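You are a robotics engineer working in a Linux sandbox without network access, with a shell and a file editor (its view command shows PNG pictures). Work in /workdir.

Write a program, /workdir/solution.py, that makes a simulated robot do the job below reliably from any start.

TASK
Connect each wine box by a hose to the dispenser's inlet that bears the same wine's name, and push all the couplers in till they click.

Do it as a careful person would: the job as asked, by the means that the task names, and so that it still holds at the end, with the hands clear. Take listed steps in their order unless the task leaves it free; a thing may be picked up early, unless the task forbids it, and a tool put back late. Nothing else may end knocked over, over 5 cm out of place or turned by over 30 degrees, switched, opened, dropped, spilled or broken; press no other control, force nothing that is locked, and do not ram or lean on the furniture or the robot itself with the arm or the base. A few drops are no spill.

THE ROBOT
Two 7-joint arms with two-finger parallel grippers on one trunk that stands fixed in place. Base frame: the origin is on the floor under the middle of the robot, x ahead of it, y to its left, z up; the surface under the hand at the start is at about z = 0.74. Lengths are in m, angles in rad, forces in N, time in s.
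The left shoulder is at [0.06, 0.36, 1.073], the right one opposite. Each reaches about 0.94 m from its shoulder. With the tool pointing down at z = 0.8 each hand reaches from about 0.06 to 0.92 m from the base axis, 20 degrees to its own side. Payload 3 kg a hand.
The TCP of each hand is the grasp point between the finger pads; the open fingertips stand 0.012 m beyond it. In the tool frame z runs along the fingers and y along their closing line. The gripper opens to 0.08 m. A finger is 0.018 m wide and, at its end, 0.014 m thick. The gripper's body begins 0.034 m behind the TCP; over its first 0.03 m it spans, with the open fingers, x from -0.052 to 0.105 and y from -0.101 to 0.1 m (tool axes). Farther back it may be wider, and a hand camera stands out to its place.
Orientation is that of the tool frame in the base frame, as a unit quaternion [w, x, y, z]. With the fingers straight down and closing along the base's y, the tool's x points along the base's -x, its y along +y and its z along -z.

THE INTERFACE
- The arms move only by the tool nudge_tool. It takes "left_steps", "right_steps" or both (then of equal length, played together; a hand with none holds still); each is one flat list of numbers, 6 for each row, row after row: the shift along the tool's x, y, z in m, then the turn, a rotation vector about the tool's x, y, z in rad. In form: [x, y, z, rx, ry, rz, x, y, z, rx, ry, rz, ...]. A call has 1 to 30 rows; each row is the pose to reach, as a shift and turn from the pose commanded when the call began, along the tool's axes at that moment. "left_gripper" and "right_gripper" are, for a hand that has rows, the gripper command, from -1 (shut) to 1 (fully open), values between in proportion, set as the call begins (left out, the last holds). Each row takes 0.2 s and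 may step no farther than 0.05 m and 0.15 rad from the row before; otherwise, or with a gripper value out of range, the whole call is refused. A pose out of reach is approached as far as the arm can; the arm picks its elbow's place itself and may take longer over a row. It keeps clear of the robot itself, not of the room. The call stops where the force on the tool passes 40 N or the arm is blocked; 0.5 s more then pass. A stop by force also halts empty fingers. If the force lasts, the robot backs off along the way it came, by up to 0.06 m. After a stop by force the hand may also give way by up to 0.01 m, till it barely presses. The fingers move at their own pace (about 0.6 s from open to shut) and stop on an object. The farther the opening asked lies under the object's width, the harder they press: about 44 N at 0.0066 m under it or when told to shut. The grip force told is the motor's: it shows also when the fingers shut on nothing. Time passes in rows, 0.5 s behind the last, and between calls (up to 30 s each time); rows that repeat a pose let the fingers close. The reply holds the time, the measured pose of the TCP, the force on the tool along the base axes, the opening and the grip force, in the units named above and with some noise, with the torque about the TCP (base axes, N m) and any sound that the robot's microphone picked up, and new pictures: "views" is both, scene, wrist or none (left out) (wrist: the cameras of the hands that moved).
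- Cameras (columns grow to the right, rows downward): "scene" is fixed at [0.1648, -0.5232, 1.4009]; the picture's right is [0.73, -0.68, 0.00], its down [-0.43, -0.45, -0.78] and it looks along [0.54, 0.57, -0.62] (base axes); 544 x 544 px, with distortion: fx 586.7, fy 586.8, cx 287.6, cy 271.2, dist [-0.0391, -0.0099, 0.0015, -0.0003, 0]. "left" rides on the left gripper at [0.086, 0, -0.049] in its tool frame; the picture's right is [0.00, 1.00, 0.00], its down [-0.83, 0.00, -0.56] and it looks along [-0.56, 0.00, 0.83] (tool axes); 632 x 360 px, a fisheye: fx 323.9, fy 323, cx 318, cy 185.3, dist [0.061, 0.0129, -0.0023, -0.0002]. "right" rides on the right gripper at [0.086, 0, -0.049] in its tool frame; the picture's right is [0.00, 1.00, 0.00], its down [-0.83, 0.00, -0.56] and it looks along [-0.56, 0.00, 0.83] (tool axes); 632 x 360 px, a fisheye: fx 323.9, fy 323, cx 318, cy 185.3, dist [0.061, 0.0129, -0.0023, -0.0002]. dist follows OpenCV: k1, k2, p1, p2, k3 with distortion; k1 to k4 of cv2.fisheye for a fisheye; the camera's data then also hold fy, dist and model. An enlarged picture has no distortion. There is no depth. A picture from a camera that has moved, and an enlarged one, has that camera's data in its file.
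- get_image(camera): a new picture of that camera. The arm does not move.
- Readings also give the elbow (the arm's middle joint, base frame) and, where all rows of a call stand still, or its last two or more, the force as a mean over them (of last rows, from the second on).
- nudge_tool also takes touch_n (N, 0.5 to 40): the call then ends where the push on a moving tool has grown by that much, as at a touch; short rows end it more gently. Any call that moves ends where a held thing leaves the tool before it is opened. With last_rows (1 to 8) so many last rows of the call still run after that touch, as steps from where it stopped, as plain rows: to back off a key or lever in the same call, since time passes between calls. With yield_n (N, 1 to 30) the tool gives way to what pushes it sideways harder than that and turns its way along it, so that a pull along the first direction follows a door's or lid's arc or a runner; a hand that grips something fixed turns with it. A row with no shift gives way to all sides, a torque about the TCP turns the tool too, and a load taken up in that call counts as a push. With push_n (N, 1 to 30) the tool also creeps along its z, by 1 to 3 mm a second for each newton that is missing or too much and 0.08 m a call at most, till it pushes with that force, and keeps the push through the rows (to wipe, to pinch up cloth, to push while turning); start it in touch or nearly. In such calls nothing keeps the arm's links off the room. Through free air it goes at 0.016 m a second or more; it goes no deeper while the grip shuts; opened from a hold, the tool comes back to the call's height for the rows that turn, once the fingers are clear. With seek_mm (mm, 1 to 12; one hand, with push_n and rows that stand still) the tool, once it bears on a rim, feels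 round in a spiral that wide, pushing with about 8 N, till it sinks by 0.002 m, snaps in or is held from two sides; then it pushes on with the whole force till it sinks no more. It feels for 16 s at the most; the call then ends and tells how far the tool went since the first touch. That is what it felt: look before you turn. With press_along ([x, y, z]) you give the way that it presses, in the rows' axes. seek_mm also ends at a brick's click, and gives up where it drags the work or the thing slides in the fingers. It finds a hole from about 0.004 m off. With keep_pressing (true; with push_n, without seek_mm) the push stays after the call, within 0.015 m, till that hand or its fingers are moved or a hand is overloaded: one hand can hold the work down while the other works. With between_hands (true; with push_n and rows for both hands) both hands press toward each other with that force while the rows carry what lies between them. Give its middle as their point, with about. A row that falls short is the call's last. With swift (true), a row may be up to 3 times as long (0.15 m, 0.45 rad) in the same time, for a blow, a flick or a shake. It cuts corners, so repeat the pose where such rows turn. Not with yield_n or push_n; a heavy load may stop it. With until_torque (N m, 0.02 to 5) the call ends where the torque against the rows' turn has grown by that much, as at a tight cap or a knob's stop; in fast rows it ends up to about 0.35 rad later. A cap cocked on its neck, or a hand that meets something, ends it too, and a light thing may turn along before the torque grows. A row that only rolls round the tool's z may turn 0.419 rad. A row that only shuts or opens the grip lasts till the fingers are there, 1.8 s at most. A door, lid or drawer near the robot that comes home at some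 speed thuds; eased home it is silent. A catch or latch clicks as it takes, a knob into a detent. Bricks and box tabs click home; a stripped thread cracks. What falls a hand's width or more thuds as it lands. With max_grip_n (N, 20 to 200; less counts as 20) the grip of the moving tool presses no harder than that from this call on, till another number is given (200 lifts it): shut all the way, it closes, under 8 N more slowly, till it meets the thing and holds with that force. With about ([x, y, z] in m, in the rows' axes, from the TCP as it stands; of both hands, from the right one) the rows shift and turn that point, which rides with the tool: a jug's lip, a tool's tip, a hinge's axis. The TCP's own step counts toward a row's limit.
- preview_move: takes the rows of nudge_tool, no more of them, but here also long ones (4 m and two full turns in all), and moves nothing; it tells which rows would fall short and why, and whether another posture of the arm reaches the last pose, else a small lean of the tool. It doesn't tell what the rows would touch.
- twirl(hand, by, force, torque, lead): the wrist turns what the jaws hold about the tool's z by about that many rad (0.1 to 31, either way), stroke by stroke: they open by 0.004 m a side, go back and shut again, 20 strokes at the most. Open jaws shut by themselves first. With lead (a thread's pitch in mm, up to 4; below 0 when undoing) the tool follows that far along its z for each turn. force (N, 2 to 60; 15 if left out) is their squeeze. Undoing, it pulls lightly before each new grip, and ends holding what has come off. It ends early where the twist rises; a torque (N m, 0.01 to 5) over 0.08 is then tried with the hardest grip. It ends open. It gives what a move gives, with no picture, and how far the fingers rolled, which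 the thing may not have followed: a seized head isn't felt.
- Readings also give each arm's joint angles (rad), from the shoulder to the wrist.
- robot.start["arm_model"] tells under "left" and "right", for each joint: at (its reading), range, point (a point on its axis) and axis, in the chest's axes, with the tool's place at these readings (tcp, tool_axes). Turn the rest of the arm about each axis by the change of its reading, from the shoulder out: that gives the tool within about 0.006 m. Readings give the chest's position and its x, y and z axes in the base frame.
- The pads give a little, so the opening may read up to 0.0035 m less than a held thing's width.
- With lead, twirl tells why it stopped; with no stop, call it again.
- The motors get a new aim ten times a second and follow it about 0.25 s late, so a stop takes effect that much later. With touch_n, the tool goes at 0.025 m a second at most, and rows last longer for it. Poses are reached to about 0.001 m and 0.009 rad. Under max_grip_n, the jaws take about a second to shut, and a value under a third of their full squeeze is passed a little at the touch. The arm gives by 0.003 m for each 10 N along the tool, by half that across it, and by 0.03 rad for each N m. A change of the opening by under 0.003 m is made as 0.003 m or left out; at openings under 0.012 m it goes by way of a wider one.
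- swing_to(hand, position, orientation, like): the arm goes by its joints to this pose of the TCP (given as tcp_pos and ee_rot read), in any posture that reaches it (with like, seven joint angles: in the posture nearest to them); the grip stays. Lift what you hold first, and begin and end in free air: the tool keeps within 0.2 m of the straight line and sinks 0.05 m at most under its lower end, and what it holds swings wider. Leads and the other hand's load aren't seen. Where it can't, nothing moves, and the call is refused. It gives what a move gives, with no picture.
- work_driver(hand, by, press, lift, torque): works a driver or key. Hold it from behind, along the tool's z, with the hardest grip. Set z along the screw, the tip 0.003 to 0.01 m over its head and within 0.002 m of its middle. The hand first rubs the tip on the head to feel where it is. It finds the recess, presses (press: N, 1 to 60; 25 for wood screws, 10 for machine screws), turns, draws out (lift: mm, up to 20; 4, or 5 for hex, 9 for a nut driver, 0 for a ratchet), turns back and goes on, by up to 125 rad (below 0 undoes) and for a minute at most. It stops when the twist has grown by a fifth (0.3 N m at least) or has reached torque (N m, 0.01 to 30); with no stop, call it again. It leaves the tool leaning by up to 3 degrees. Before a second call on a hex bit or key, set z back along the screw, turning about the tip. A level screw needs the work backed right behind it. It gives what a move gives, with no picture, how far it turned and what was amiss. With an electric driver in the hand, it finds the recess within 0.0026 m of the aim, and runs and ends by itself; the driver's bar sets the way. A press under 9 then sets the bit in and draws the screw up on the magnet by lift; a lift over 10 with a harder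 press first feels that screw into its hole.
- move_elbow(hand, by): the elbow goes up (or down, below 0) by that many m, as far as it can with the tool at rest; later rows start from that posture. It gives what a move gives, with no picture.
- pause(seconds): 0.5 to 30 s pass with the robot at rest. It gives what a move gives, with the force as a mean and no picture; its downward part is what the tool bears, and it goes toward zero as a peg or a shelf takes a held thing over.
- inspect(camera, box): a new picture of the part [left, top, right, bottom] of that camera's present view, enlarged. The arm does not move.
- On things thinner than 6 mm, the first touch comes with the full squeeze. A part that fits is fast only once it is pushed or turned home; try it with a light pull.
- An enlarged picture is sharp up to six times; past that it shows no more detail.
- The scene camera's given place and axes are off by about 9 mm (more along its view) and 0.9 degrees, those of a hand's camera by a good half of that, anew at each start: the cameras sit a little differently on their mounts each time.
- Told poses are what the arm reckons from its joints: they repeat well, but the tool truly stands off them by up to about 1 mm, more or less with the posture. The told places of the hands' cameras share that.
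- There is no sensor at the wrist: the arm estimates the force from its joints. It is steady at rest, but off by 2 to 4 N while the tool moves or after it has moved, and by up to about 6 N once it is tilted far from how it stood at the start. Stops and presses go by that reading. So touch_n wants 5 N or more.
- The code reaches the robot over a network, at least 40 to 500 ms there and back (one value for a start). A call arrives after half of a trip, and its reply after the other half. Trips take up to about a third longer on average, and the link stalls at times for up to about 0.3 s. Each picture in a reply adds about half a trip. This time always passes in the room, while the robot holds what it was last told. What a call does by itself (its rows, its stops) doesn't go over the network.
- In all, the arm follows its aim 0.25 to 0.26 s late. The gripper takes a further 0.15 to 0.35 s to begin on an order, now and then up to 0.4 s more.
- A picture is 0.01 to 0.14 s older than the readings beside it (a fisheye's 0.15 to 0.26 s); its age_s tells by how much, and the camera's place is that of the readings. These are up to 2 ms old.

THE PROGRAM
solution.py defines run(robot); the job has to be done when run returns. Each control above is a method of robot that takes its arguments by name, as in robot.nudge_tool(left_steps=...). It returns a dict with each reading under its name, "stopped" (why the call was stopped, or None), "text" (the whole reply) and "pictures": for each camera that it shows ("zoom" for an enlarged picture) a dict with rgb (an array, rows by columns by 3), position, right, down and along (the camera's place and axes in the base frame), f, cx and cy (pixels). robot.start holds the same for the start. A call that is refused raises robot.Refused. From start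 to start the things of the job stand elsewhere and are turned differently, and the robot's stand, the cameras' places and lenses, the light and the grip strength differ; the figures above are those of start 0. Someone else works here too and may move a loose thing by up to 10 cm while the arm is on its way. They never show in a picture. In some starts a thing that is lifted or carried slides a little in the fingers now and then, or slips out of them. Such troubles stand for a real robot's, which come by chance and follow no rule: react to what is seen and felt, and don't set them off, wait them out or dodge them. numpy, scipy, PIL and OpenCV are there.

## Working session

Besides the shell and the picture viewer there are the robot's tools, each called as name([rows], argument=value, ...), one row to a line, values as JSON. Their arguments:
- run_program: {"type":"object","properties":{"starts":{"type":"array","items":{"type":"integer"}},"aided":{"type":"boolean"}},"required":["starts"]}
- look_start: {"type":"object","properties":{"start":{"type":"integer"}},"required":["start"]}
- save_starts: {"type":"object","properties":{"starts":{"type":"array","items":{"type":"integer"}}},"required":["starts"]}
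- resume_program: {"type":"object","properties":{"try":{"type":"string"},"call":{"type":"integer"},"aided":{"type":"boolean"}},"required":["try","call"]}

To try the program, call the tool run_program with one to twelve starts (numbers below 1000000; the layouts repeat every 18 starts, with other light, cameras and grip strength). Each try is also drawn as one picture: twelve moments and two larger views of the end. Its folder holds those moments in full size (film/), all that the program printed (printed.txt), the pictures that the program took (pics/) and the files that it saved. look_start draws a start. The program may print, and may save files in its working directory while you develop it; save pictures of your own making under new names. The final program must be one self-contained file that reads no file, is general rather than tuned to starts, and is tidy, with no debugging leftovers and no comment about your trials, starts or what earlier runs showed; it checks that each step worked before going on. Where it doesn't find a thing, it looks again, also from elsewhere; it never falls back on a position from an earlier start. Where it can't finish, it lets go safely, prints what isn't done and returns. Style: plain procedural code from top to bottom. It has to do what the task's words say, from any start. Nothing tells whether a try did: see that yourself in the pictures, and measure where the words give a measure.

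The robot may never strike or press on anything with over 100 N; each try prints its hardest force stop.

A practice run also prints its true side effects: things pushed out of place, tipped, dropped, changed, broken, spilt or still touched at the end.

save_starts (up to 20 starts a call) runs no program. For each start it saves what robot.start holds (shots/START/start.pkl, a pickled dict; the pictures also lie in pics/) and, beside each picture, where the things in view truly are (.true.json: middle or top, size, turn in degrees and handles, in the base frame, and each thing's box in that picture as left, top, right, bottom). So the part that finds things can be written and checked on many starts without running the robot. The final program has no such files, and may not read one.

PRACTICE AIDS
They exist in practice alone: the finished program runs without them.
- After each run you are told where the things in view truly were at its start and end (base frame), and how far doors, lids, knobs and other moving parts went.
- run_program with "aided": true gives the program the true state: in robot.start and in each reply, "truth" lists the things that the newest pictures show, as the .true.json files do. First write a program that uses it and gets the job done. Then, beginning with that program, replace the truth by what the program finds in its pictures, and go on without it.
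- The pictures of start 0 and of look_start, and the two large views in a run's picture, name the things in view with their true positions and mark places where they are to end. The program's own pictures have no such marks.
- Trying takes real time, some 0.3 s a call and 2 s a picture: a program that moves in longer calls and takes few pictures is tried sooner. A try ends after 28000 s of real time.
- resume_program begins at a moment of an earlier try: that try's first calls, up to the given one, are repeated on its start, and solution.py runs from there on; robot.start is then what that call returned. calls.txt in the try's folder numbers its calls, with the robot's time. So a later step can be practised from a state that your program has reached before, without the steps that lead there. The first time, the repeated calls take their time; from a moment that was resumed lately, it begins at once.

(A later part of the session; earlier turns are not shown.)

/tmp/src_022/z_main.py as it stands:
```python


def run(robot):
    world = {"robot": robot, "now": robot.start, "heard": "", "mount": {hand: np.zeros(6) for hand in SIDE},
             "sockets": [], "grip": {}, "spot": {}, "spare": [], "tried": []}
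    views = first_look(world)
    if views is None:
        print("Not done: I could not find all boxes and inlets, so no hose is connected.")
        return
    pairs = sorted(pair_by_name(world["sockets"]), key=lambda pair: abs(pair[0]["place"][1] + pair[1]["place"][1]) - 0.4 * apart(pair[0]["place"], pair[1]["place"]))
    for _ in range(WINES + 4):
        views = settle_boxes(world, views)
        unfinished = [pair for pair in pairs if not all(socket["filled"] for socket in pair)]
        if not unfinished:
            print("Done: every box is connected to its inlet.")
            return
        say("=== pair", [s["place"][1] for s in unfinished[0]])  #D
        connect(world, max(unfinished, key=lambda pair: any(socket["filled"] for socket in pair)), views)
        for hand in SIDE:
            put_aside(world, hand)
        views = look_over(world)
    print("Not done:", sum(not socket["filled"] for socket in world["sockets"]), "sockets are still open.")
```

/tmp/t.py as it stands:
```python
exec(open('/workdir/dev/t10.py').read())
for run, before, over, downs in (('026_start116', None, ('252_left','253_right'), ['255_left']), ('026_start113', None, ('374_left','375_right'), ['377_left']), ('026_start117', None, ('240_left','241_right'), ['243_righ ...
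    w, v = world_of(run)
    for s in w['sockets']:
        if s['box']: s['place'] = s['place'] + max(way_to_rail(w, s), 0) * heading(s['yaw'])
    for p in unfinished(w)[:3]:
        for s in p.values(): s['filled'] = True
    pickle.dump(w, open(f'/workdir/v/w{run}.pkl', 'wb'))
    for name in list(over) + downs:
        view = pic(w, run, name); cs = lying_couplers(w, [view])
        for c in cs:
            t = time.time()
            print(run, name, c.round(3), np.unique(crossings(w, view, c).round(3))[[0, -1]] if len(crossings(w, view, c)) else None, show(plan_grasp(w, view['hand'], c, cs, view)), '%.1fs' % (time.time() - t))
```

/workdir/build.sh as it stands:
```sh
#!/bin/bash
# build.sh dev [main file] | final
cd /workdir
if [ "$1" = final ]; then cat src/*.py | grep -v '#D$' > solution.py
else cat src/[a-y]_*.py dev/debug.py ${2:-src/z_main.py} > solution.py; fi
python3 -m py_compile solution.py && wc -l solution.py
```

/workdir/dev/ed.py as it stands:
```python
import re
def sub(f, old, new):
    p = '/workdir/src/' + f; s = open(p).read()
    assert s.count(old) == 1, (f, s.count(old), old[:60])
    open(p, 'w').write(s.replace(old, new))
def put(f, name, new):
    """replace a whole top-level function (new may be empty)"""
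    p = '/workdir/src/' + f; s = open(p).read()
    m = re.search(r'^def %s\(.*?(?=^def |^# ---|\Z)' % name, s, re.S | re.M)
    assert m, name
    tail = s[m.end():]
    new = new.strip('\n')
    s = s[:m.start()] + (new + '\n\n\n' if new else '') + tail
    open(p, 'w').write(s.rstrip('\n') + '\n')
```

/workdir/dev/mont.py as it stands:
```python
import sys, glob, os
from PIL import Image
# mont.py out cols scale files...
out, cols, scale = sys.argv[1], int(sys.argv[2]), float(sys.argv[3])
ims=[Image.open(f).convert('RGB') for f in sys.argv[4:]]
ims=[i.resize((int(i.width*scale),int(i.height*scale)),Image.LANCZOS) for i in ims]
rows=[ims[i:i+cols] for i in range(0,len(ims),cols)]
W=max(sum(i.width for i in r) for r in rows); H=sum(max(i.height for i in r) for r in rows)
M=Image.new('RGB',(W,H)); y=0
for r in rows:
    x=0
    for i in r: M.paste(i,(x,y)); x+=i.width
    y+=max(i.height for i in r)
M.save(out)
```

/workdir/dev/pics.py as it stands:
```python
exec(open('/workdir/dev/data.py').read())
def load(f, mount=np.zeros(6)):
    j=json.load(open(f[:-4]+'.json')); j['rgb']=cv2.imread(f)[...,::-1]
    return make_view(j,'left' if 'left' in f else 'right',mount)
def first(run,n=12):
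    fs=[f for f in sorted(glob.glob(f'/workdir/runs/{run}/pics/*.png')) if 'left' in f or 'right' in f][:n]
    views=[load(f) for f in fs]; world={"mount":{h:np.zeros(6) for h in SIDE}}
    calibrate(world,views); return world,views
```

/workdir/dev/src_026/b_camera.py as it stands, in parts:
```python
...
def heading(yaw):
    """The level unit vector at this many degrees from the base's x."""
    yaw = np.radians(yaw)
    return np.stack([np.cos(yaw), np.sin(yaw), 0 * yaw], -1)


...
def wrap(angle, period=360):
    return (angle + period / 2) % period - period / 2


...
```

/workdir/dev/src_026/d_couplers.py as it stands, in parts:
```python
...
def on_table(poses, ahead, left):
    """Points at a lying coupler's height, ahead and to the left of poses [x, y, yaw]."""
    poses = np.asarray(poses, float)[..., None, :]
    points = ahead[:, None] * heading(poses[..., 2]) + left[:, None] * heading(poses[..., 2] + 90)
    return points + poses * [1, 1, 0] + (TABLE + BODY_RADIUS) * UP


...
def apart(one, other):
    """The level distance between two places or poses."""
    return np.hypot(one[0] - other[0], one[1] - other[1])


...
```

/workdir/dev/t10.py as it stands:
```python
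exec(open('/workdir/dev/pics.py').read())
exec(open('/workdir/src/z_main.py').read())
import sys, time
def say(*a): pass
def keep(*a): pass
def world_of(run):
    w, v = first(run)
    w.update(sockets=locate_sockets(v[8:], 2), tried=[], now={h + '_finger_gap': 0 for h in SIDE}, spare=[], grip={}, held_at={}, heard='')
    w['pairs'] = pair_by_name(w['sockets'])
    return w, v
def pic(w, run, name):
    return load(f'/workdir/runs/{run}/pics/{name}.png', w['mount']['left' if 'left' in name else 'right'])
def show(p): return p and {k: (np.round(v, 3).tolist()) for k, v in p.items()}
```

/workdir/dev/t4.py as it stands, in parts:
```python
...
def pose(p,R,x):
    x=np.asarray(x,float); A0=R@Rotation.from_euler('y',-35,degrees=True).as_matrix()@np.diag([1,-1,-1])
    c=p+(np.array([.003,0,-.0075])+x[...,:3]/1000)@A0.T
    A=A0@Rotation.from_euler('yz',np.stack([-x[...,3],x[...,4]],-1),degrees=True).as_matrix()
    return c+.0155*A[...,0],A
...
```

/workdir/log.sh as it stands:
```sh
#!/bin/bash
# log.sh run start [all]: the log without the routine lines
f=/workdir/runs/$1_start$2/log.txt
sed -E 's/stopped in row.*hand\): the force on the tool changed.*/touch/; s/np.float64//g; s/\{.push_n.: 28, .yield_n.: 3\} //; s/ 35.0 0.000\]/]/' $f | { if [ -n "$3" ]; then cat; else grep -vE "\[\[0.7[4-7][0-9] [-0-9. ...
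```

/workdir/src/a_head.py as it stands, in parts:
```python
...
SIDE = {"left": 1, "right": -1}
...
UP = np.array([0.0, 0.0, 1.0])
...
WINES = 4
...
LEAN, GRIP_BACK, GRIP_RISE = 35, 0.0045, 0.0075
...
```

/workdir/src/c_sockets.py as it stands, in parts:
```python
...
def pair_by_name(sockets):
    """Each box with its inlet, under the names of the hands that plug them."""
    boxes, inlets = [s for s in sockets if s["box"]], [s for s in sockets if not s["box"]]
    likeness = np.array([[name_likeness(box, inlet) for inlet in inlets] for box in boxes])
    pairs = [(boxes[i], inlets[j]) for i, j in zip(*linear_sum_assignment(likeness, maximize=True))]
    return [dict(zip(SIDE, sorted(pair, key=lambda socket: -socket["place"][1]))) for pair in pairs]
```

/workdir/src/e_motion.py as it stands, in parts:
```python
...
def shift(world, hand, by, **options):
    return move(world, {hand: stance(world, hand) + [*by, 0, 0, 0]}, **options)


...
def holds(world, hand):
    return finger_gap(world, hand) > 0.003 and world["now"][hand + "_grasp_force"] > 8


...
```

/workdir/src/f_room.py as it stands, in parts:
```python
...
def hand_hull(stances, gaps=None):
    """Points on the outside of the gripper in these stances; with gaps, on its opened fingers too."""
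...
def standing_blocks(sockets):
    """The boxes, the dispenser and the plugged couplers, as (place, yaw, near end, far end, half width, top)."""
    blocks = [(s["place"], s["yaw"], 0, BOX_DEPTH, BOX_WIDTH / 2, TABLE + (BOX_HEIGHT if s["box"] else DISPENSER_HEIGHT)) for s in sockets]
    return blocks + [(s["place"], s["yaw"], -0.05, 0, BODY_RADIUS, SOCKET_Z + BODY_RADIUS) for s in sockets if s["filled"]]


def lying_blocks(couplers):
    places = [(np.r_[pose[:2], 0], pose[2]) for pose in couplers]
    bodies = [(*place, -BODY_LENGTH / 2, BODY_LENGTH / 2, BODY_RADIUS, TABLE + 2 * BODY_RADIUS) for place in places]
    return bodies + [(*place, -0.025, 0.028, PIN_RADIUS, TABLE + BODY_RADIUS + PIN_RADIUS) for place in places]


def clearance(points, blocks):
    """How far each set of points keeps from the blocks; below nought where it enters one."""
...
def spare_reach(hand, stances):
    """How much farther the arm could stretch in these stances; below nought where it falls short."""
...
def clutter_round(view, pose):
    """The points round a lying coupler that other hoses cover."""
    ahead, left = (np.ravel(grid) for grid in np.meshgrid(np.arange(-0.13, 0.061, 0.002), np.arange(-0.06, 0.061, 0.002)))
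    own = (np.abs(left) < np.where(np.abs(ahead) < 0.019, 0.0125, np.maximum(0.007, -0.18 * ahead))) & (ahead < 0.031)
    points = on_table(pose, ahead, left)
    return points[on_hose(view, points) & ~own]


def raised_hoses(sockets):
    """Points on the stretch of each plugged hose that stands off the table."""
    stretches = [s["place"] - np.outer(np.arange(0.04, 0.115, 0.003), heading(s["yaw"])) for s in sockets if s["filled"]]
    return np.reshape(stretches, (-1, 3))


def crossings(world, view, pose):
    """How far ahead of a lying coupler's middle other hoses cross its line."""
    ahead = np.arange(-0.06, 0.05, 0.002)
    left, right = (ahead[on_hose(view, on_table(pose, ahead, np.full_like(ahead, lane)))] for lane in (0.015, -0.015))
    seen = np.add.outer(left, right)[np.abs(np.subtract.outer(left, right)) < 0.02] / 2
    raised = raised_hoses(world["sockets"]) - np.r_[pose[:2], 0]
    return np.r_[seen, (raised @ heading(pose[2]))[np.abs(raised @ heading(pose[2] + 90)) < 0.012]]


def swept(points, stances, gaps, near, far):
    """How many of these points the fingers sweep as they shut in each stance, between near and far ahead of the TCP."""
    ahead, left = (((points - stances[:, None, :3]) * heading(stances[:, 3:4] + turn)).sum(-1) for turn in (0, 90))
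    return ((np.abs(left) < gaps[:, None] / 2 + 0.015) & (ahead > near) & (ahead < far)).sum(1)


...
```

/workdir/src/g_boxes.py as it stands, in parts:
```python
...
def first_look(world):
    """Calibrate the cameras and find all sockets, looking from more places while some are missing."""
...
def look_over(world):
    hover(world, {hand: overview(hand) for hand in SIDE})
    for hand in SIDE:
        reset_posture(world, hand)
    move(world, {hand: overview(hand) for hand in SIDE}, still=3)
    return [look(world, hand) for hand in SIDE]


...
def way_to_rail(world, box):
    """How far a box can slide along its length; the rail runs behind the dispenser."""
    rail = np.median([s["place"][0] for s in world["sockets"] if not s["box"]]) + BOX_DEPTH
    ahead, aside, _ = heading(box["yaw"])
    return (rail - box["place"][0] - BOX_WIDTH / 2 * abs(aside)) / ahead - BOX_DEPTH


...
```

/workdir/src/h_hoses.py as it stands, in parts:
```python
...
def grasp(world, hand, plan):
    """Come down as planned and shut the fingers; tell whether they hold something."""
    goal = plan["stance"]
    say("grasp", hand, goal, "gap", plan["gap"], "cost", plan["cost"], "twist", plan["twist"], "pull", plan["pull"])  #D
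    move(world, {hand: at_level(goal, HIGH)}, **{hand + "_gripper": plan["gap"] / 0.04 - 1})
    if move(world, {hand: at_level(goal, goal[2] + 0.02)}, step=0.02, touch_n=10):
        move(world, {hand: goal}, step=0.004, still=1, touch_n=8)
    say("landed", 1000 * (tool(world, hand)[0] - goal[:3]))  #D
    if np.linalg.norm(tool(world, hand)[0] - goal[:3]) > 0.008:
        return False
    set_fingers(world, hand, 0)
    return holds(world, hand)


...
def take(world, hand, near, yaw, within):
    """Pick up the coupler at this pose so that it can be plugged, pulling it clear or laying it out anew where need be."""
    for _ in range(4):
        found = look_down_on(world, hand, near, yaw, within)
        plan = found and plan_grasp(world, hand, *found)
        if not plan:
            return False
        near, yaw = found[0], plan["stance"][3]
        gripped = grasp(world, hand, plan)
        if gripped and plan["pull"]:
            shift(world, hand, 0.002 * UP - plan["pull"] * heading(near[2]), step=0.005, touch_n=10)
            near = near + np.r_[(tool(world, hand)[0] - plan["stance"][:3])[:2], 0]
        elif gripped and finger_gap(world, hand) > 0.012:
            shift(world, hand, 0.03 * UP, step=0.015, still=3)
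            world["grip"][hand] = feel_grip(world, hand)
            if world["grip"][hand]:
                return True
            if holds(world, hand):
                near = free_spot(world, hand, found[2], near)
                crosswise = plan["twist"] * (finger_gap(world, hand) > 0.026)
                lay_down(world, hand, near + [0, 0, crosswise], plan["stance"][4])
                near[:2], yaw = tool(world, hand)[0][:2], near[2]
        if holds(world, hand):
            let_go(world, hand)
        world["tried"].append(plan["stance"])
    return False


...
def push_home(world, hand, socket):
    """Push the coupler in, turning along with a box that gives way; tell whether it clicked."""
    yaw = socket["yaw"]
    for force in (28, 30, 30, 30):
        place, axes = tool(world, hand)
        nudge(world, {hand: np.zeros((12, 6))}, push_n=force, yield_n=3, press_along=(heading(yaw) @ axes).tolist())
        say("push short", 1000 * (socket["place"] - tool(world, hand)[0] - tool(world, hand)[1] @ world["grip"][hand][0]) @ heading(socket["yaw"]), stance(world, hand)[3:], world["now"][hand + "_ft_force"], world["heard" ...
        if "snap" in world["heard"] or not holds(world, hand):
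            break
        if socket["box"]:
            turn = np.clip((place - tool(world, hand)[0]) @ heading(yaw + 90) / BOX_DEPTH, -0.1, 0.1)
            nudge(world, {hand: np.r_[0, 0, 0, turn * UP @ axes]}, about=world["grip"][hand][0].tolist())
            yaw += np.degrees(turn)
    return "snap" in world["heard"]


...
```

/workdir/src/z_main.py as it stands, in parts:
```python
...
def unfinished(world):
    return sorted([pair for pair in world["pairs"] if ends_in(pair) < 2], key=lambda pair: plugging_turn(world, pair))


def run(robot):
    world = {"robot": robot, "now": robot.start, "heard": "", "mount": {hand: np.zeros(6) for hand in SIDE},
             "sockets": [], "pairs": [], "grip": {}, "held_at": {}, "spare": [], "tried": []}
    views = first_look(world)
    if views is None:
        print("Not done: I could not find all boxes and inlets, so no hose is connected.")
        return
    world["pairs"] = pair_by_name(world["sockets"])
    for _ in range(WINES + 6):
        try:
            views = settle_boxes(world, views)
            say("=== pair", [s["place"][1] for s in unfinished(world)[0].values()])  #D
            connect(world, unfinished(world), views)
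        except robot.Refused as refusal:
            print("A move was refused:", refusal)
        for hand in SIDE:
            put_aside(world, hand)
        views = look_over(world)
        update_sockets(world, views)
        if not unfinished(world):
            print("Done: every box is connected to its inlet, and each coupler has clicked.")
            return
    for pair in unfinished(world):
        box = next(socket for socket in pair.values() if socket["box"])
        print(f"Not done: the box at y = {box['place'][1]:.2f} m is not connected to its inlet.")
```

```bash
cd /workdir && cat > /tmp/e.py <<'EOF'
exec(open('/workdir/dev/ed.py').read())
put('f_room.py', 'plan_grasp', '''
def best_grip(world, hand, pose, couplers, view, holds_at):
    """The best stance and opening to grip at one of these places (behind a coupler's middle, raised); None where there is no room.

    The hand lines up with the coupler where it can, else it comes askew and its fingers turn the
    coupler as they shut.  They keep off other hoses, or grip high enough to pass over one that lies alongside.
    """
    choices = itertools.product(range(-65, 66, 5), (25, LEAN, 42, 49), (0.023, 0.027, 0.034, 0.045, 0.06, 0.08), (-0.005, 0, 0.005), holds_at)
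    twist, lean, gaps, aside, back, rise = np.array([(*choice[:-1], *choice[-1]) for choice in choices]).T
    yaws = wrap(pose[2] + twist - 90 * SIDE[hand]) + 90 * SIDE[hand]
    stances = np.column_stack([on_table(pose, -back, aside * gaps / 0.05) + np.outer(GRIP_RISE + rise, UP), yaws, lean, 0 * lean])
    cost = (twist / 30) ** 2 + ((lean - LEAN) / 12) ** 2 + 10 * gaps + 40 * np.abs(aside) + 400 * rise + 80 * (back - GRIP_BACK)
    needed = 0.02 + 0.015 * np.abs(np.sin(np.radians(twist))) + 0.1 * (back - GRIP_BACK)
    fit = (spare_reach(hand, stances) > 0) & (gaps * np.cos(np.radians(twist)) > needed)
    stances, twist, gaps, rise, cost = (values[fit] for values in (stances, twist, gaps, rise, cost))

    others = lying_blocks([c for c in couplers if 0.01 < apart(c, pose) < 0.16])
    hull = hand_hull(stances, gaps)
    between = on_table(stances[:, [0, 1, 3]], np.zeros(9), np.linspace(-0.5, 0.5, 9) * gaps[:, None])
    room = np.min([clearance(hull, standing_blocks(world["sockets"])) - 0.003, clearance(hull, others + lying_blocks([pose])) - 0.001,
                   clearance(between, others) - 0.003], 0)
    across = on_table(pose, *(np.ravel(grid) for grid in np.meshgrid(crossings(world, view, pose), np.linspace(-0.03, 0.03, 13))))
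    straddling = swept(np.vstack([across, raised_hoses(world["sockets"])]), stances, gaps, -0.012, 0.016) > 0
    cost += 200 * np.maximum(0.003 - room, 0) + 100 * ((room < 0) | straddling)
    clutter = clutter_round(view, pose)
    cost += np.where(rise > 0, 3, 12) * np.minimum(swept(clutter, stances, gaps, -0.006, 0.01) / 12, 1)
    cost += np.minimum(swept(clutter, stances, gaps, -0.025, 0.015) / 40, 1)
    for tried in world["tried"]:
        cost += 3 * (np.hypot(*(stances - tried)[:, :2].T) < 0.02) * (1 + (np.abs(stances[:, 3] - tried[3]) < 12))
    if not (cost < 100).any():
        return None
    best = cost.argmin()
    return {"stance": stances[best], "twist": twist[best], "gap": gaps[best], "cost": cost[best], "pull": 0}


def plan_grasp(world, hand, pose, couplers, view):
    """How to take a coupler; one that lies under another hose or in a tight spot is first pulled clear by its own hose."""
    across = crossings(world, view, pose)
    free = not ((across > -0.022) & (across < 0.034)).any()
    plan = free and best_grip(world, hand, pose, couplers, view, [(GRIP_BACK, 0), (GRIP_BACK, 0.005)])
    if plan:
        return plan
    pull = 0.055 - across[(across > -0.05) & (across < 0.034)].min(initial=0.045)
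    plan = best_grip(world, hand, pose, couplers, view, [(max(pull - 0.025, 0.035) + more, 0) for more in (0, 0.012, 0.024)])
    return plan and {**plan, "pull": pull, "cost": plan["cost"] + 2}
''')
sub('f_room.py', '''    return np.r_[seen, (raised @ heading(pose[2]))[np.abs(raised @ heading(pose[2] + 90)) < 0.012]]''',
'''    return np.unique(np.r_[seen, (raised @ heading(pose[2]))[np.abs(raised @ heading(pose[2] + 90)) < 0.012]].round(3))''')
sub('d_couplers.py', 'ahead[:, None] * heading(poses[..., 2]) + left[:, None] * heading', 'ahead[..., None] * heading(poses[..., 2]) + left[..., None] * heading')
sub('h_hoses.py', '''            shift(world, hand, 0.002 * UP - plan["pull"] * heading(near[2]), step=0.005, touch_n=10)
''', '''            way = -plan["pull"] * heading(near[2])
            way[0] += np.clip(0.68 - near[0] - way[0], -0.05, 0)
            shift(world, hand, way + 0.002 * UP, step=0.005, touch_n=10)
''')
EOF
python3 /tmp/e.py; ./build.sh dev; python3 /tmp/t.py; grep -n " 45[5-8]\.[0-9] s" runs/026_start11[67]/calls.txt;  grep -n " 84[0-3]\.[0-9] s" runs/026_start113/calls.txt
```

```text
1222 solution.py
026_start116 252_left [ 0.742  0.27  66.   ] [-0.13   0.002] {'stance': [0.711, 0.215, 0.756, 26.0, 42.0, 0.0], 'twist': -40.0, 'gap': 0.06, 'cost': 9.598, 'pull': 0.064} 0.5s
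026_start116 253_right [  0.676  -0.3   -81.   ] [0.01  0.017] {'stance': [0.67, -0.266, 0.756, -86.0, 35.0, 0.0], 'twist': -5.0, 'gap': 0.027, 'cost': 4.738, 'pull': 0.045} 0.4s
026_start116 255_left [ 0.741  0.269 63.   ] [-0.132 -0.001] {'stance': [0.718, 0.223, 0.756, 23.0, 42.0, 0.0], 'twist': -40.0, 'gap': 0.045, 'cost': 8.895, 'pull': 0.065} 0.4s
026_start113 374_left [  0.664   0.179 104.   ] [-0.345  0.013] {'stance': [0.673, 0.142, 0.756, 94.0, 35.0, 0.0], 'twist': -10.0, 'gap': 0.027, 'cost': 5.141, 'pull': 0.064} 0.3s
026_start113 375_right [   0.681   -0.396 -111.   ] [-0.13   0.025] {'stance': [0.686, -0.36, 0.756, -86.0, 35.0, 0.0], 'twist': 25.0, 'gap': 0.08, 'cost': 6.2, 'pull': 0.042} 0.4s
026_start113 375_right [  0.663   0.186 107.   ] [-0.214  0.038] None 0.1s
026_start113 377_left [  0.665   0.18  102.   ] [-0.344  0.015] {'stance': [0.673, 0.142, 0.756, 97.0, 35.0, 0.0], 'twist': -5.0, 'gap': 0.027, 'cost': 4.978, 'pull': 0.063} 0.3s
026_start117 240_left [ 0.756  0.336 85.   ] [-0.693 -0.124] None 1.0s
026_start117 241_right [  0.704  -0.253 -95.   ] [-0.467  0.102] None 0.5s
026_start117 243_right [  0.704  -0.253 -95.   ] [-0.467  0.102] None 0.5s
runs/026_start116/calls.txt:214:214 455.0 s nudge_tool
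runs/026_start116/calls.txt:215:215 456.4 s nudge_tool
runs/026_start116/calls.txt:216:216 456.4 s get_image
runs/026_start116/calls.txt:217:217 456.5 s get_image
runs/026_start117/calls.txt:202:202 455.8 s swing_to
runs/026_start117/calls.txt:203:203 457.3 s nudge_tool
runs/026_start117/calls.txt:204:204 457.4 s get_image
runs/026_start117/calls.txt:205:205 457.6 s get_image
325:325 841.5 s nudge_tool
326:326 841.9 s get_image
327:327 842.5 s get_image
```

```bash
cd /workdir && cat > dev/mkresume.py <<'EOF'
# mkresume.py RUN_startS nfilled: a main that starts with a known world
exec(open('/workdir/dev/t10.py').read())
run, n = sys.argv[1], int(sys.argv[2])
w, v = world_of(run)
for s in w['sockets']:
    if s['box']: s['place'] = s['place'] + max(way_to_rail(w, s), 0) * heading(s['yaw'])
for p in unfinished(w)[:n]:
    for s in p.values(): s['filled'] = True
S = [dict(place=s['place'].round(4).tolist(), yaw=float(s['yaw']), box=bool(s['box']), filled=s['filled']) for s in w['sockets']]
P = [{h: [i for i, t in enumerate(w['sockets']) if t is s][0] for h, s in p.items()} for p in w['pairs']]
main = open('/workdir/src/z_main.py').read()
main = main.replace('    views = first_look(world)\n', f'''    world["mount"] = {{h: np.array(m) for h, m in {dict((h, m.tolist()) for h, m in w['mount'].items())}.items()}}
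    world["sockets"] = [dict(s, place=np.array(s["place"])) for s in {S}]
    views = look_over(world)
''').replace('pair_by_name(world["sockets"])', f'[{{h: world["sockets"][i] for h, i in p.items()}} for p in {P}]').replace('range(WINES + 6)', f'range({sys.argv[3] if len(sys.argv) > 3 else 3})')
open('/workdir/dev/resume.py', 'w').write(main)
EOF
python3 dev/mkresume.py 026_start113 3 && ./build.sh dev dev/resume.py
```

```text
1224 solution.py
```

resume_program(try="026_start113", call=325)

```text
start 113: the program ran to its end; ended at 1037 s after 82 calls; force stops 0; side effects: none; picture: runs/028_start113/film.png
truly, at the start (base frame, m): wine hose middle [0.577, -0.09, 0.744]; hose coupler middle [0.585, 0.207, 0.749], turned -1.0 degrees; hose coupler middle [0.569, -0.386, 0.749], turned -1.0 degrees; wine hose middle [0.613, 0.0, 0.744]; hose coupler middle [0.598, 0.296, 0.749], turned 3.0 degrees; hose coupler middle [0.628, -0.296, 0.749], turned 3.0 degrees; wine hose middle [0.713, -0.107, 0.744]; hose coupler middle [0.664, 0.182, 0.749], turned 14.0 degrees; hose coupler middle [0.679, -0.394, 0.749], turned -23.0 degrees; wine hose middle [0.691, -0.087, 0.745]; hose coupler middle [0.728, 0.208, 0.749], turned -6.0 degrees; hose coupler middle [0.639, -0.379, 0.749], turned -12.0 degrees; white wine box middle [0.855, 0.319, 0.807], turned -78.0 degrees; red wine box middle [0.85, 0.17, 0.807], turned -92.0 degrees
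truly, at the end (base frame, m): wine hose middle [0.632, -0.137, 0.764]; hose coupler middle [0.776, -0.015, 0.79], turned -88.0 degrees; hose coupler middle [0.775, -0.272, 0.79], turned 104.0 degrees; wine hose middle [0.628, 0.111, 0.762]; hose coupler middle [0.777, 0.168, 0.79], turned -87.0 degrees; hose coupler middle [0.776, 0.054, 0.79], turned 94.0 degrees; wine hose middle [0.652, 0.102, 0.766]; hose coupler middle [0.771, 0.304, 0.79], turned -80.0 degrees; hose coupler middle [0.776, -0.085, 0.79], turned 91.0 degrees; wine hose middle [0.633, -0.286, 0.764]; hose coupler middle [0.776, -0.155, 0.79], turned -90.0 degrees; hose coupler middle [0.777, -0.41, 0.79], turned 91.0 degrees; rose wine box middle [0.874, -0.267, 0.807], turned -87.0 degrees; red wine box middle [0.876, 0.167, 0.807], turned -90.0 degrees; white wine box middle [0.869, 0.321, 0.807], turned -80.0 degrees; tawny wine box middle [0.876, -0.41, 0.807], turned -90.0 degrees
Done: every box is connected to its inlet, and each coupler has clicked.
```

```bash
cd /workdir && ./log.sh 028 113; ls runs/028_start113/pics/*.png | tail -3; python3 dev/mont.py v/m.png 2 1 $(ls runs/028_start113/pics/*_left.png | sed -n '3p;4p') $(ls runs/028_start113/pics/*_left.png | tail -1) $(ls runs/028_start113/pics/*_right.png | tail -1); python3 dev/mkresume.py 026_start116 3 && ./build.sh dev dev/resume.py
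```

```text
  844 === pair [0.304 -0.085]
  844 offers [(18.8 l [66 18]) (24.7 r [68 -39])]
  852 grasp left [0.673 0.142 0.756 94.0] gap 0.027 cost 5.1 twist -10.0 pull 0.063
  867    ! left [[0.683 0.104 0.758 94.4 34.8 -0.102]] touch
  872 grasp left [0.683 0.110 0.756 87.0 42.0 0.000] gap 0.027 cost 5.4 twist -10.0 pull 0.027
  883    ! left [[0.684 0.110 0.772 87.2 41.6 -0.861]] touch
  886 grasp left [0.677 0.084 0.756 101.0 25.0 0.000] gap 0.080 cost 8.6 twist 5.0 pull 0.026
  901    ! left [[0.677 0.083 0.756 101.7 24.4 -0.115]] touch
  906 grasp left [0.663 0.135 0.756 106.0] gap 0.045 cost 3.7 twist 5.0 pull 0
  945 drawn to [0.620 0.475] moved [[0.671 -0.097 -76.0]] length [0.574] (0.644 0) [-1.6 -1.4 0.300]
  950 grasp right [0.669 -0.092 0.756 -91.0] gap 0.034 cost 0.644 twist -15.0 pull 0
  976 grip right tip [29.8 -0.405 -6.6] way [0.053 1.1] match 0.562 free 15.5 gap 16.6
  989 push short -12.8 [0.362 33.2 0.011] [-27.2 -3.8 1.8] heard: snap
runs/028_start113/pics/448_zoom.png
runs/028_start113/pics/460_left.png
runs/028_start113/pics/461_right.png
1224 solution.py
```

View /workdir/v/m.png

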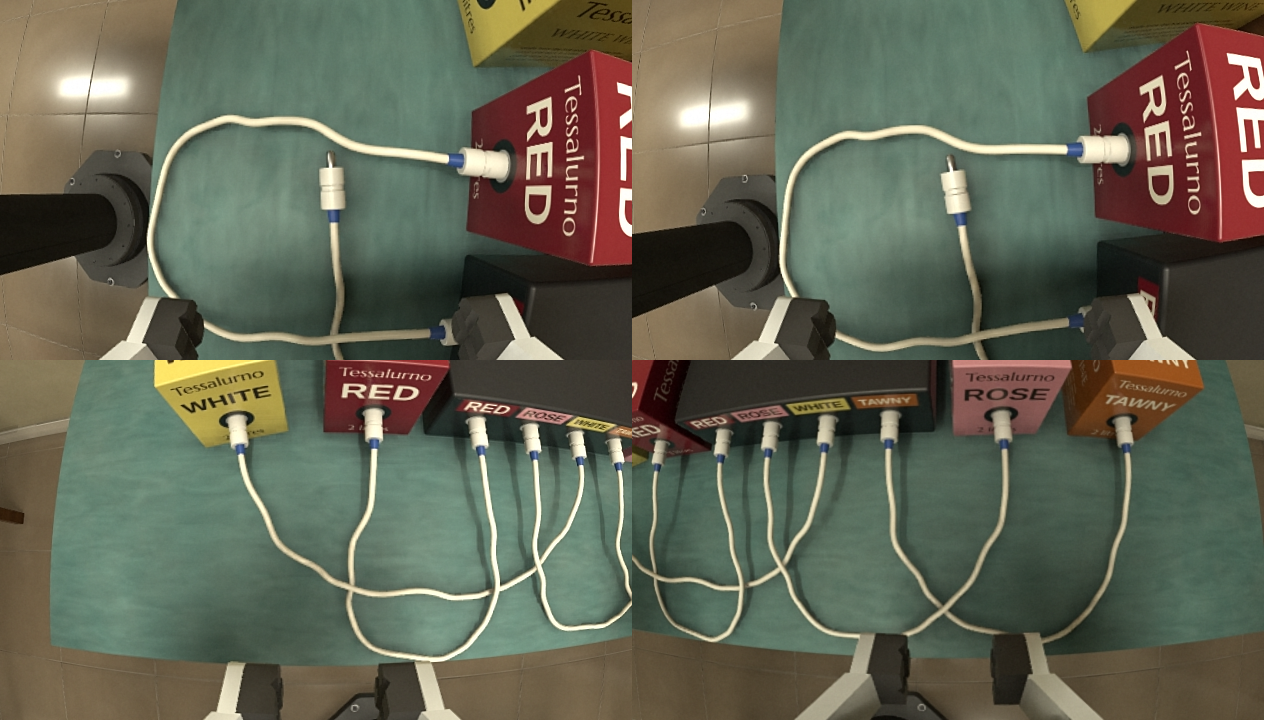

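resume_program(try="026_start116", call=215)

```text
start 116: the program ran to its end; ended at 598 s after 72 calls; force stops 1, the hardest at 44 N; side effects: none; picture: runs/029_start116/film.png
truly, at the start (base frame, m): wine hose middle [0.613, -0.055, 0.744]; hose coupler middle [0.579, 0.239, 0.749], turned 7.0 degrees; hose coupler middle [0.65, -0.35, 0.749], turned 8.0 degrees; wine hose middle [0.645, 0.142, 0.744]; hose coupler middle [0.64, 0.438, 0.749], turned 0.0 degrees; hose coupler middle [0.674, -0.152, 0.749], turned 12.0 degrees; wine hose middle [0.72, -0.014, 0.745]; hose coupler middle [0.678, 0.276, 0.749], turned 18.0 degrees; hose coupler middle [0.726, -0.31, 0.749], turned 1.0 degrees; wine hose middle [0.74, 0.1, 0.745]; hose coupler middle [0.741, 0.396, 0.749], turned 1.0 degrees; hose coupler middle [0.75, -0.196, 0.749], turned 4.0 degrees; rose wine box middle [0.875, -0.18, 0.807], turned -90.0 degrees; tawny wine box middle [0.847, -0.31, 0.807], turned -90.0 degrees; red wine box middle [0.853, 0.265, 0.807], turned -90.0 degrees; white wine box middle [0.875, 0.41, 0.807], turned -90.0 degrees
truly, at the end (base frame, m): wine hose middle [0.625, 0.212, 0.762]; hose coupler middle [0.777, 0.262, 0.79], turned -87.0 degrees; hose coupler middle [0.776, 0.155, 0.79], turned 106.0 degrees; wine hose middle [0.635, -0.043, 0.763]; hose coupler middle [0.776, 0.085, 0.79], turned -87.0 degrees; hose coupler middle [0.777, -0.18, 0.79], turned 91.0 degrees; wine hose middle [0.635, -0.183, 0.762]; hose coupler middle [0.776, -0.055, 0.79], turned -89.0 degrees; hose coupler middle [0.777, -0.31, 0.79], turned 92.0 degrees; wine hose middle [0.658, 0.212, 0.769]; hose coupler middle [0.777, 0.41, 0.79], turned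 -99.0 degrees; hose coupler middle [0.776, 0.015, 0.79], turned 91.0 degrees; red wine box middle [0.876, 0.262, 0.807], turned -90.0 degrees; rose wine box middle [0.876, -0.18, 0.807], turned -90.0 degrees; tawny wine box middle [0.876, -0.31, 0.807], turned -90.0 degrees; white wine box middle [0.876, 0.41, 0.807], turned -90.0 degrees
Done: every box is connected to its inlet, and each coupler has clicked.
```

```bash
cd /workdir && cat > /tmp/e.py <<'EOF'
exec(open('/workdir/dev/ed.py').read())
sub('h_hoses.py', '''        if "snap" in world["heard"] or not holds(world, hand):
            break
''', '''        if world["heard"].rfind("snap") > world["heard"].rfind("pop"):
            return True
        if not holds(world, hand):
            break
''')
sub('h_hoses.py', '''    return "snap" in world["heard"]
''', '''    return False
''')
EOF
python3 /tmp/e.py; ./build.sh dev
```

```text
1224 solution.py
```

run_program(starts=[118,119,120,121,123,124,125,135])

```text
start 118: the program ran to its end; ended at 608 s after 282 calls; force stops 0; side effects: none; picture: runs/030_start118/film.png
truly, at the start (base frame, m): wine hose middle [0.634, -0.074, 0.744]; hose coupler middle [0.586, 0.219, 0.749], turned 9.0 degrees; hose coupler middle [0.682, -0.367, 0.749], turned 9.0 degrees; wine hose middle [0.589, 0.055, 0.744]; hose coupler middle [0.577, 0.351, 0.749], turned 2.0 degrees; hose coupler middle [0.602, -0.241, 0.749], turned 2.0 degrees; wine hose middle [0.66, 0.112, 0.744]; hose coupler middle [0.671, 0.408, 0.749], turned -2.0 degrees; hose coupler middle [0.648, -0.185, 0.749], turned -9.0 degrees; wine hose middle [0.711, 0.035, 0.744]; hose coupler middle [0.693, 0.331, 0.749], turned 3.0 degrees; hose coupler middle [0.728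, -0.261, 0.749], turned 3.0 degrees; red wine box middle [0.863, 0.276, 0.807], turned -89.0 degrees; white wine box middle [0.848, 0.42, 0.807], turned -86.0 degrees; rose wine box middle [0.843, -0.178, 0.807], turned -88.0 degrees
truly, at the end (base frame, m): wine hose middle [0.631, -0.167, 0.763]; hose coupler middle [0.776, -0.055, 0.79], turned -88.0 degrees; hose coupler middle [0.774, -0.304, 0.79], turned 85.0 degrees; wine hose middle [0.627, 0.218, 0.763]; hose coupler middle [0.777, 0.277, 0.79], turned -89.0 degrees; hose coupler middle [0.776, 0.154, 0.79], turned -108.0 degrees; wine hose middle [0.663, 0.215, 0.762]; hose coupler middle [0.776, 0.419, 0.79], turned -88.0 degrees; hose coupler middle [0.776, 0.015, 0.79], turned 91.0 degrees; wine hose middle [0.634, -0.051, 0.764]; hose coupler middle [0.776, 0.085, 0.79], turned 77.0 degrees; hose coupler middle [0.777, -0.176, 0.79], turned 92.0 degrees; rose wine box middle [0.876, -0.175, 0.807], turned -90.0 degrees; red wine box middle [0.876, 0.277, 0.807], turned -90.0 degrees; tawny wine box middle [0.872, -0.311, 0.807], turned -94.0 degrees; white wine box middle [0.874, 0.423, 0.807], turned -88.0 degrees
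Done: every box is connected to its inlet, and each coupler has clicked.

start 119: the program ran to its end; ended at 574 s after 278 calls; force stops 0; side effects: none; picture: runs/030_start119/film.png
truly, at the start (base frame, m): wine hose middle [0.665, -0.082, 0.747]; hose coupler middle [0.741, 0.196, 0.749], turned -39.0 degrees; hose coupler middle [0.657, -0.377, 0.749], turned 1.0 degrees; wine hose middle [0.645, 0.124, 0.744]; hose coupler middle [0.649, 0.42, 0.749], turned -1.0 degrees; hose coupler middle [0.626, -0.171, 0.749], turned -9.0 degrees; wine hose middle [0.7, -0.005, 0.744]; hose coupler middle [0.662, 0.289, 0.749], turned 12.0 degrees; hose coupler middle [0.73, -0.301, 0.749], turned 5.0 degrees; wine hose middle [0.676, 0.079, 0.749]; hose coupler middle [0.689, 0.367, 0.749], turned -165.0 degrees; hose coupler middle [0.565, -0.189, 0.749], turned -31.0 degrees; white wine box middle [0.848, 0.453, 0.807], turned -61.0 degrees; red wine box middle [0.865, 0.271, 0.807], turned -93.0 degrees; rose wine box middle [0.868, -0.182, 0.807], turned -95.0 degrees
truly, at the end (base frame, m): wine hose middle [0.631, -0.032, 0.764]; hose coupler middle [0.776, 0.085, 0.79], turned -90.0 degrees; hose coupler middle [0.774, -0.173, 0.79], turned -97.0 degrees; wine hose middle [0.657, 0.198, 0.762]; hose coupler middle [0.775, 0.414, 0.79], turned -63.0 degrees; hose coupler middle [0.776, 0.015, 0.79], turned 91.0 degrees; wine hose middle [0.634, -0.184, 0.763]; hose coupler middle [0.776, -0.055, 0.79], turned -90.0 degrees; hose coupler middle [0.777, -0.31, 0.79], turned -86.0 degrees; wine hose middle [0.625, 0.209, 0.769]; hose coupler middle [0.776, 0.272, 0.79], turned 88.0 degrees; hose coupler middle [0.776, 0.154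, 0.79], turned 90.0 degrees; rose wine box middle [0.872, -0.181, 0.807], turned -95.0 degrees; red wine box middle [0.875, 0.269, 0.807], turned -92.0 degrees; tawny wine box middle [0.876, -0.31, 0.807], turned -90.0 degrees; white wine box middle [0.863, 0.46, 0.807], turned -63.0 degrees
Done: every box is connected to its inlet, and each coupler has clicked.

start 120: the program ran to its end; ended at 610 s after 265 calls; force stops 0; side effects: none; picture: runs/030_start120/film.png
truly, at the start (base frame, m): wine hose middle [0.598, -0.015, 0.744]; hose coupler middle [0.584, 0.281, 0.749], turned 3.0 degrees; hose coupler middle [0.613, -0.311, 0.749], turned 3.0 degrees; wine hose middle [0.625, 0.144, 0.744]; hose coupler middle [0.605, 0.44, 0.749], turned 4.0 degrees; hose coupler middle [0.644, -0.152, 0.749], turned 4.0 degrees; wine hose middle [0.654, 0.066, 0.744]; hose coupler middle [0.644, 0.362, 0.749], turned 2.0 degrees; hose coupler middle [0.665, -0.23, 0.749], turned 2.0 degrees; wine hose middle [0.717, 0.107, 0.744]; hose coupler middle [0.699, 0.403, 0.749], turned 3.0 degrees; hose coupler middle [0.735, -0.189, 0.749], turned 3.0 degrees; tawny wine box middle [0.848, -0.337, 0.807], turned -125.0 degrees; rose wine box middle [0.872, -0.173, 0.807], turned -85.0 degrees
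truly, at the end (base frame, m): wine hose middle [0.634, -0.158, 0.764]; hose coupler middle [0.776, -0.055, 0.79], turned -89.0 degrees; hose coupler middle [0.773, -0.322, 0.79], turned -109.0 degrees; wine hose middle [0.66, 0.213, 0.762]; hose coupler middle [0.777, 0.408, 0.79], turned -92.0 degrees; hose coupler middle [0.776, 0.015, 0.79], turned 91.0 degrees; wine hose middle [0.633, -0.051, 0.766]; hose coupler middle [0.776, 0.085, 0.79], turned -87.0 degrees; hose coupler middle [0.775, -0.176, 0.79], turned 97.0 degrees; wine hose middle [0.625, 0.211, 0.765]; hose coupler middle [0.777, 0.284, 0.79], turned -89.0 degrees; hose coupler middle [0.776, 0.154, 0.79], turned -91.0 degrees; rose wine box middle [0.873, -0.171, 0.807], turned -87.0 degrees; red wine box middle [0.876, 0.285, 0.807], turned -89.0 degrees; tawny wine box middle [0.863, -0.362, 0.807], turned -114.0 degrees; white wine box middle [0.875, 0.41, 0.807], turned -89.0 degrees
Done: every box is connected to its inlet, and each coupler has clicked.

start 121: the program ran to its end; ended at 599 s after 271 calls; force stops 0; side effects: none; picture: runs/030_start121/film.png
truly, at the start (base frame, m): wine hose middle [0.6, -0.106, 0.744]; hose coupler middle [0.582, 0.188, 0.749], turned -1.0 degrees; hose coupler middle [0.633, -0.4, 0.749], turned 3.0 degrees; wine hose middle [0.615, 0.04, 0.745]; hose coupler middle [0.629, 0.335, 0.749], turned -1.0 degrees; hose coupler middle [0.567, -0.251, 0.749], turned -27.0 degrees; wine hose middle [0.672, 0.03, 0.744]; hose coupler middle [0.672, 0.326, 0.749], turned 0.0 degrees; hose coupler middle [0.672, -0.267, 0.749], turned 0.0 degrees; wine hose middle [0.703, 0.103, 0.744]; hose coupler middle [0.7, 0.399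, 0.749], turned 0.0 degrees; hose coupler middle [0.705, -0.194, 0.749], turned 0.0 degrees
truly, at the end (base frame, m): wine hose middle [0.631, -0.177, 0.764]; hose coupler middle [0.776, -0.055, 0.79], turned -87.0 degrees; hose coupler middle [0.771, -0.328, 0.79], turned 86.0 degrees; wine hose middle [0.656, 0.205, 0.768]; hose coupler middle [0.778, 0.397, 0.79], turned 90.0 degrees; hose coupler middle [0.776, 0.015, 0.79], turned -89.0 degrees; wine hose middle [0.637, -0.058, 0.762]; hose coupler middle [0.776, 0.085, 0.79], turned -86.0 degrees; hose coupler middle [0.777, -0.181, 0.79], turned 94.0 degrees; wine hose middle [0.626, 0.21, 0.764]; hose coupler middle [0.777, 0.28, 0.79], turned -89.0 degrees; hose coupler middle [0.776, 0.154, 0.79], turned 102.0 degrees; rose wine box middle [0.876, -0.181, 0.807], turned -90.0 degrees; red wine box middle [0.876, 0.28, 0.807], turned -90.0 degrees; tawny wine box middle [0.867, -0.349, 0.807], turned -102.0 degrees; white wine box middle [0.876, 0.397, 0.807], turned -90.0 degrees
Done: every box is connected to its inlet, and each coupler has clicked.

start 123: the program ran to its end; ended at 592 s after 291 calls; force stops 0; side effects: none; picture: runs/030_start123/film.png
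truly, at the start (base frame, m): wine hose middle [0.565, -0.001, 0.744]; hose coupler middle [0.57, 0.296, 0.749], turned -1.0 degrees; hose coupler middle [0.561, -0.297, 0.749], turned -1.0 degrees; wine hose middle [0.629, 0.067, 0.744]; hose coupler middle [0.634, 0.364, 0.749], turned -1.0 degrees; hose coupler middle [0.624, -0.229, 0.749], turned -1.0 degrees; wine hose middle [0.66, -0.069, 0.744]; hose coupler middle [0.687, 0.227, 0.749], turned -5.0 degrees; hose coupler middle [0.633, -0.364, 0.749], turned -5.0 degrees; wine hose middle [0.718, 0.14, 0.744]; hose coupler middle [0.715, 0.437, 0.749], turned 0.0 degrees; hose coupler middle [0.721, -0.156, 0.749], turned 1.0 degrees; rose wine box middle [0.861, -0.178, 0.807], turned -84.0 degrees; tawny wine box middle [0.861, -0.316, 0.807], turned -91.0 degrees
truly, at the end (base frame, m): wine hose middle [0.633, -0.045, 0.763]; hose coupler middle [0.776, 0.085, 0.79], turned -86.0 degrees; hose coupler middle [0.774, -0.182, 0.79], turned 99.0 degrees; wine hose middle [0.655, 0.207, 0.762]; hose coupler middle [0.772, 0.406, 0.79], turned -82.0 degrees; hose coupler middle [0.776, 0.015, 0.79], turned 91.0 degrees; wine hose middle [0.636, -0.186, 0.762]; hose coupler middle [0.776, -0.055, 0.79], turned -89.0 degrees; hose coupler middle [0.777, -0.316, 0.79], turned 90.0 degrees; wine hose middle [0.626, 0.207, 0.764]; hose coupler middle [0.778, 0.28, 0.79], turned -90.0 degrees; hose coupler middle [0.776, 0.155, 0.79], turned 112.0 degrees; rose wine box middle [0.873, -0.175, 0.807], turned -86.0 degrees; red wine box middle [0.876, 0.28, 0.807], turned -90.0 degrees; tawny wine box middle [0.876, -0.316, 0.807], turned -90.0 degrees; white wine box middle [0.87, 0.42, 0.807], turned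 -82.0 degrees
Done: every box is connected to its inlet, and each coupler has clicked.

start 124: the program ran to its end; ended at 638 s after 308 calls; force stops 0; side effects: none; picture: runs/030_start124/film.png
truly, at the start (base frame, m): wine hose middle [0.555, 0.013, 0.745]; hose coupler middle [0.591, 0.3, 0.75], turned -29.0 degrees; hose coupler middle [0.568, -0.28, 0.749], turned -1.0 degrees; wine hose middle [0.584, 0.126, 0.744]; hose coupler middle [0.562, 0.42, 0.749], turned -1.0 degrees; hose coupler middle [0.61, -0.168, 0.749], turned 5.0 degrees; wine hose middle [0.663, -0.059, 0.744]; hose coupler middle [0.672, 0.237, 0.749], turned -2.0 degrees; hose coupler middle [0.654, -0.356, 0.749], turned -2.0 degrees; wine hose middle [0.736, 0.082, 0.744]; hose coupler middle [0.736, 0.378, 0.749], turned 0.0 degrees; hose coupler middle [0.736, -0.215, 0.749], turned 0.0 degrees; rose wine box middle [0.869, -0.18, 0.807], turned -89.0 degrees; tawny wine box middle [0.866, -0.326, 0.807], turned -94.0 degrees
truly, at the end (base frame, m): wine hose middle [0.634, -0.041, 0.763]; hose coupler middle [0.776, 0.085, 0.79], turned -86.0 degrees; hose coupler middle [0.777, -0.179, 0.79], turned 95.0 degrees; wine hose middle [0.661, 0.214, 0.762]; hose coupler middle [0.776, 0.412, 0.79], turned -88.0 degrees; hose coupler middle [0.776, 0.015, 0.79], turned 91.0 degrees; wine hose middle [0.634, -0.186, 0.762]; hose coupler middle [0.776, -0.055, 0.79], turned -88.0 degrees; hose coupler middle [0.774, -0.32, 0.79], turned 86.0 degrees; wine hose middle [0.625, 0.204, 0.764]; hose coupler middle [0.777, 0.273, 0.79], turned -88.0 degrees; hose coupler middle [0.776, 0.154, 0.79], turned 100.0 degrees; rose wine box middle [0.876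, -0.179, 0.807], turned -90.0 degrees; red wine box middle [0.875, 0.274, 0.807], turned -89.0 degrees; tawny wine box middle [0.873, -0.326, 0.807], turned -94.0 degrees; white wine box middle [0.875, 0.415, 0.807], turned -89.0 degrees
Done: every box is connected to its inlet, and each coupler has clicked.

start 125: the program ran to its end; ended at 626 s after 290 calls; force stops 0; side effects: wine hose0 a on the floor; wine hose0 b on the floor; picture: runs/030_start125/film.png
truly, at the start (base frame, m): wine hose middle [0.599, -0.064, 0.744]; hose coupler middle [0.595, 0.233, 0.749], turned 1.0 degrees; hose coupler middle [0.603, -0.36, 0.749], turned 1.0 degrees; wine hose middle [0.652, 0.066, 0.744]; hose coupler middle [0.676, 0.362, 0.749], turned -5.0 degrees; hose coupler middle [0.628, -0.229, 0.749], turned -5.0 degrees; wine hose middle [0.688, -0.11, 0.744]; hose coupler middle [0.677, 0.187, 0.749], turned 2.0 degrees; hose coupler middle [0.7, -0.406, 0.749], turned 2.0 degrees; wine hose middle [0.72, 0.045, 0.744]; hose coupler middle [0.726, 0.341, 0.749], turned -1.0 degrees; hose coupler middle [0.712, -0.252, 0.749], turned -1.0 degrees; red wine box middle [0.853, 0.227, 0.807], turned -90.0 degrees; rose wine box middle [0.838, -0.226, 0.807], turned -102.0 degrees; white wine box middle [0.852, 0.373, 0.807], turned -73.0 degrees; tawny wine box middle [0.832, -0.381, 0.807], turned -100.0 degrees
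truly, at the end (base frame, m): wine hose middle [0.508, -0.366, 0.004]; wine hose middle [0.632, -0.221, 0.763]; hose coupler middle [0.776, -0.105, 0.79], turned -87.0 degrees; hose coupler middle [0.772, -0.371, 0.79], turned 81.0 degrees; wine hose middle [0.63, -0.083, 0.763]; hose coupler middle [0.776, 0.035, 0.79], turned -88.0 degrees; hose coupler middle [0.771, -0.215, 0.79], turned 82.0 degrees; wine hose middle [0.626, 0.153, 0.766]; hose coupler middle [0.777, 0.227, 0.79], turned -90.0 degrees; hose coupler middle [0.777, 0.105, 0.79], turned -90.0 degrees; rose wine box middle [0.869, -0.232, 0.807], turned -100.0 degrees; red wine box middle [0.876, 0.227, 0.807], turned -90.0 degrees; white wine box middle [0.866, 0.375, 0.807], turned -75.0 degrees; tawny wine box middle [0.869, -0.387, 0.807], turned -99.0 degrees
Not done: the box at y = 0.35 m is not connected to its inlet.

start 135: the program ran to its end; ended at 630 s after 264 calls; force stops 0; side effects: none; picture: runs/030_start135/film.png
truly, at the start (base frame, m): wine hose middle [0.558, -0.078, 0.744]; hose coupler middle [0.559, 0.218, 0.749], turned 0.0 degrees; hose coupler middle [0.558, -0.375, 0.749], turned 0.0 degrees; wine hose middle [0.619, -0.087, 0.744]; hose coupler middle [0.606, 0.209, 0.749], turned 3.0 degrees; hose coupler middle [0.632, -0.383, 0.749], turned 3.0 degrees; wine hose middle [0.664, -0.001, 0.744]; hose coupler middle [0.667, 0.296, 0.749], turned -1.0 degrees; hose coupler middle [0.66, -0.297, 0.749], turned -1.0 degrees; wine hose middle [0.73, 0.041, 0.744]; hose coupler middle [0.757, 0.336, 0.749], turned -5.0 degrees; hose coupler middle [0.703, -0.255, 0.749], turned -5.0 degrees; rose wine box middle [0.834, -0.232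, 0.807], turned -95.0 degrees; red wine box middle [0.849, 0.224, 0.807], turned -84.0 degrees; tawny wine box middle [0.84, -0.382, 0.807], turned -101.0 degrees
truly, at the end (base frame, m): wine hose middle [0.623, 0.163, 0.764]; hose coupler middle [0.774, 0.219, 0.79], turned -84.0 degrees; hose coupler middle [0.776, 0.104, 0.79], turned 93.0 degrees; wine hose middle [0.632, -0.223, 0.763]; hose coupler middle [0.776, -0.105, 0.79], turned -86.0 degrees; hose coupler middle [0.771, -0.37, 0.79], turned 81.0 degrees; wine hose middle [0.66, 0.16, 0.762]; hose coupler middle [0.776, 0.36, 0.79], turned -90.0 degrees; hose coupler middle [0.776, -0.035, 0.79], turned 91.0 degrees; wine hose middle [0.631, -0.098, 0.764]; hose coupler middle [0.776, 0.035, 0.79], turned -89.0 degrees; hose coupler middle [0.774, -0.227, 0.79], turned 88.0 degrees; red wine box middle [0.872, 0.228, 0.807], turned -85.0 degrees; rose wine box middle [0.872, -0.235, 0.807], turned -95.0 degrees; white wine box middle [0.875, 0.363, 0.807], turned -88.0 degrees; tawny wine box middle [0.869, -0.386, 0.807], turned -100.0 degrees
Done: every box is connected to its inlet, and each coupler has clicked.
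```

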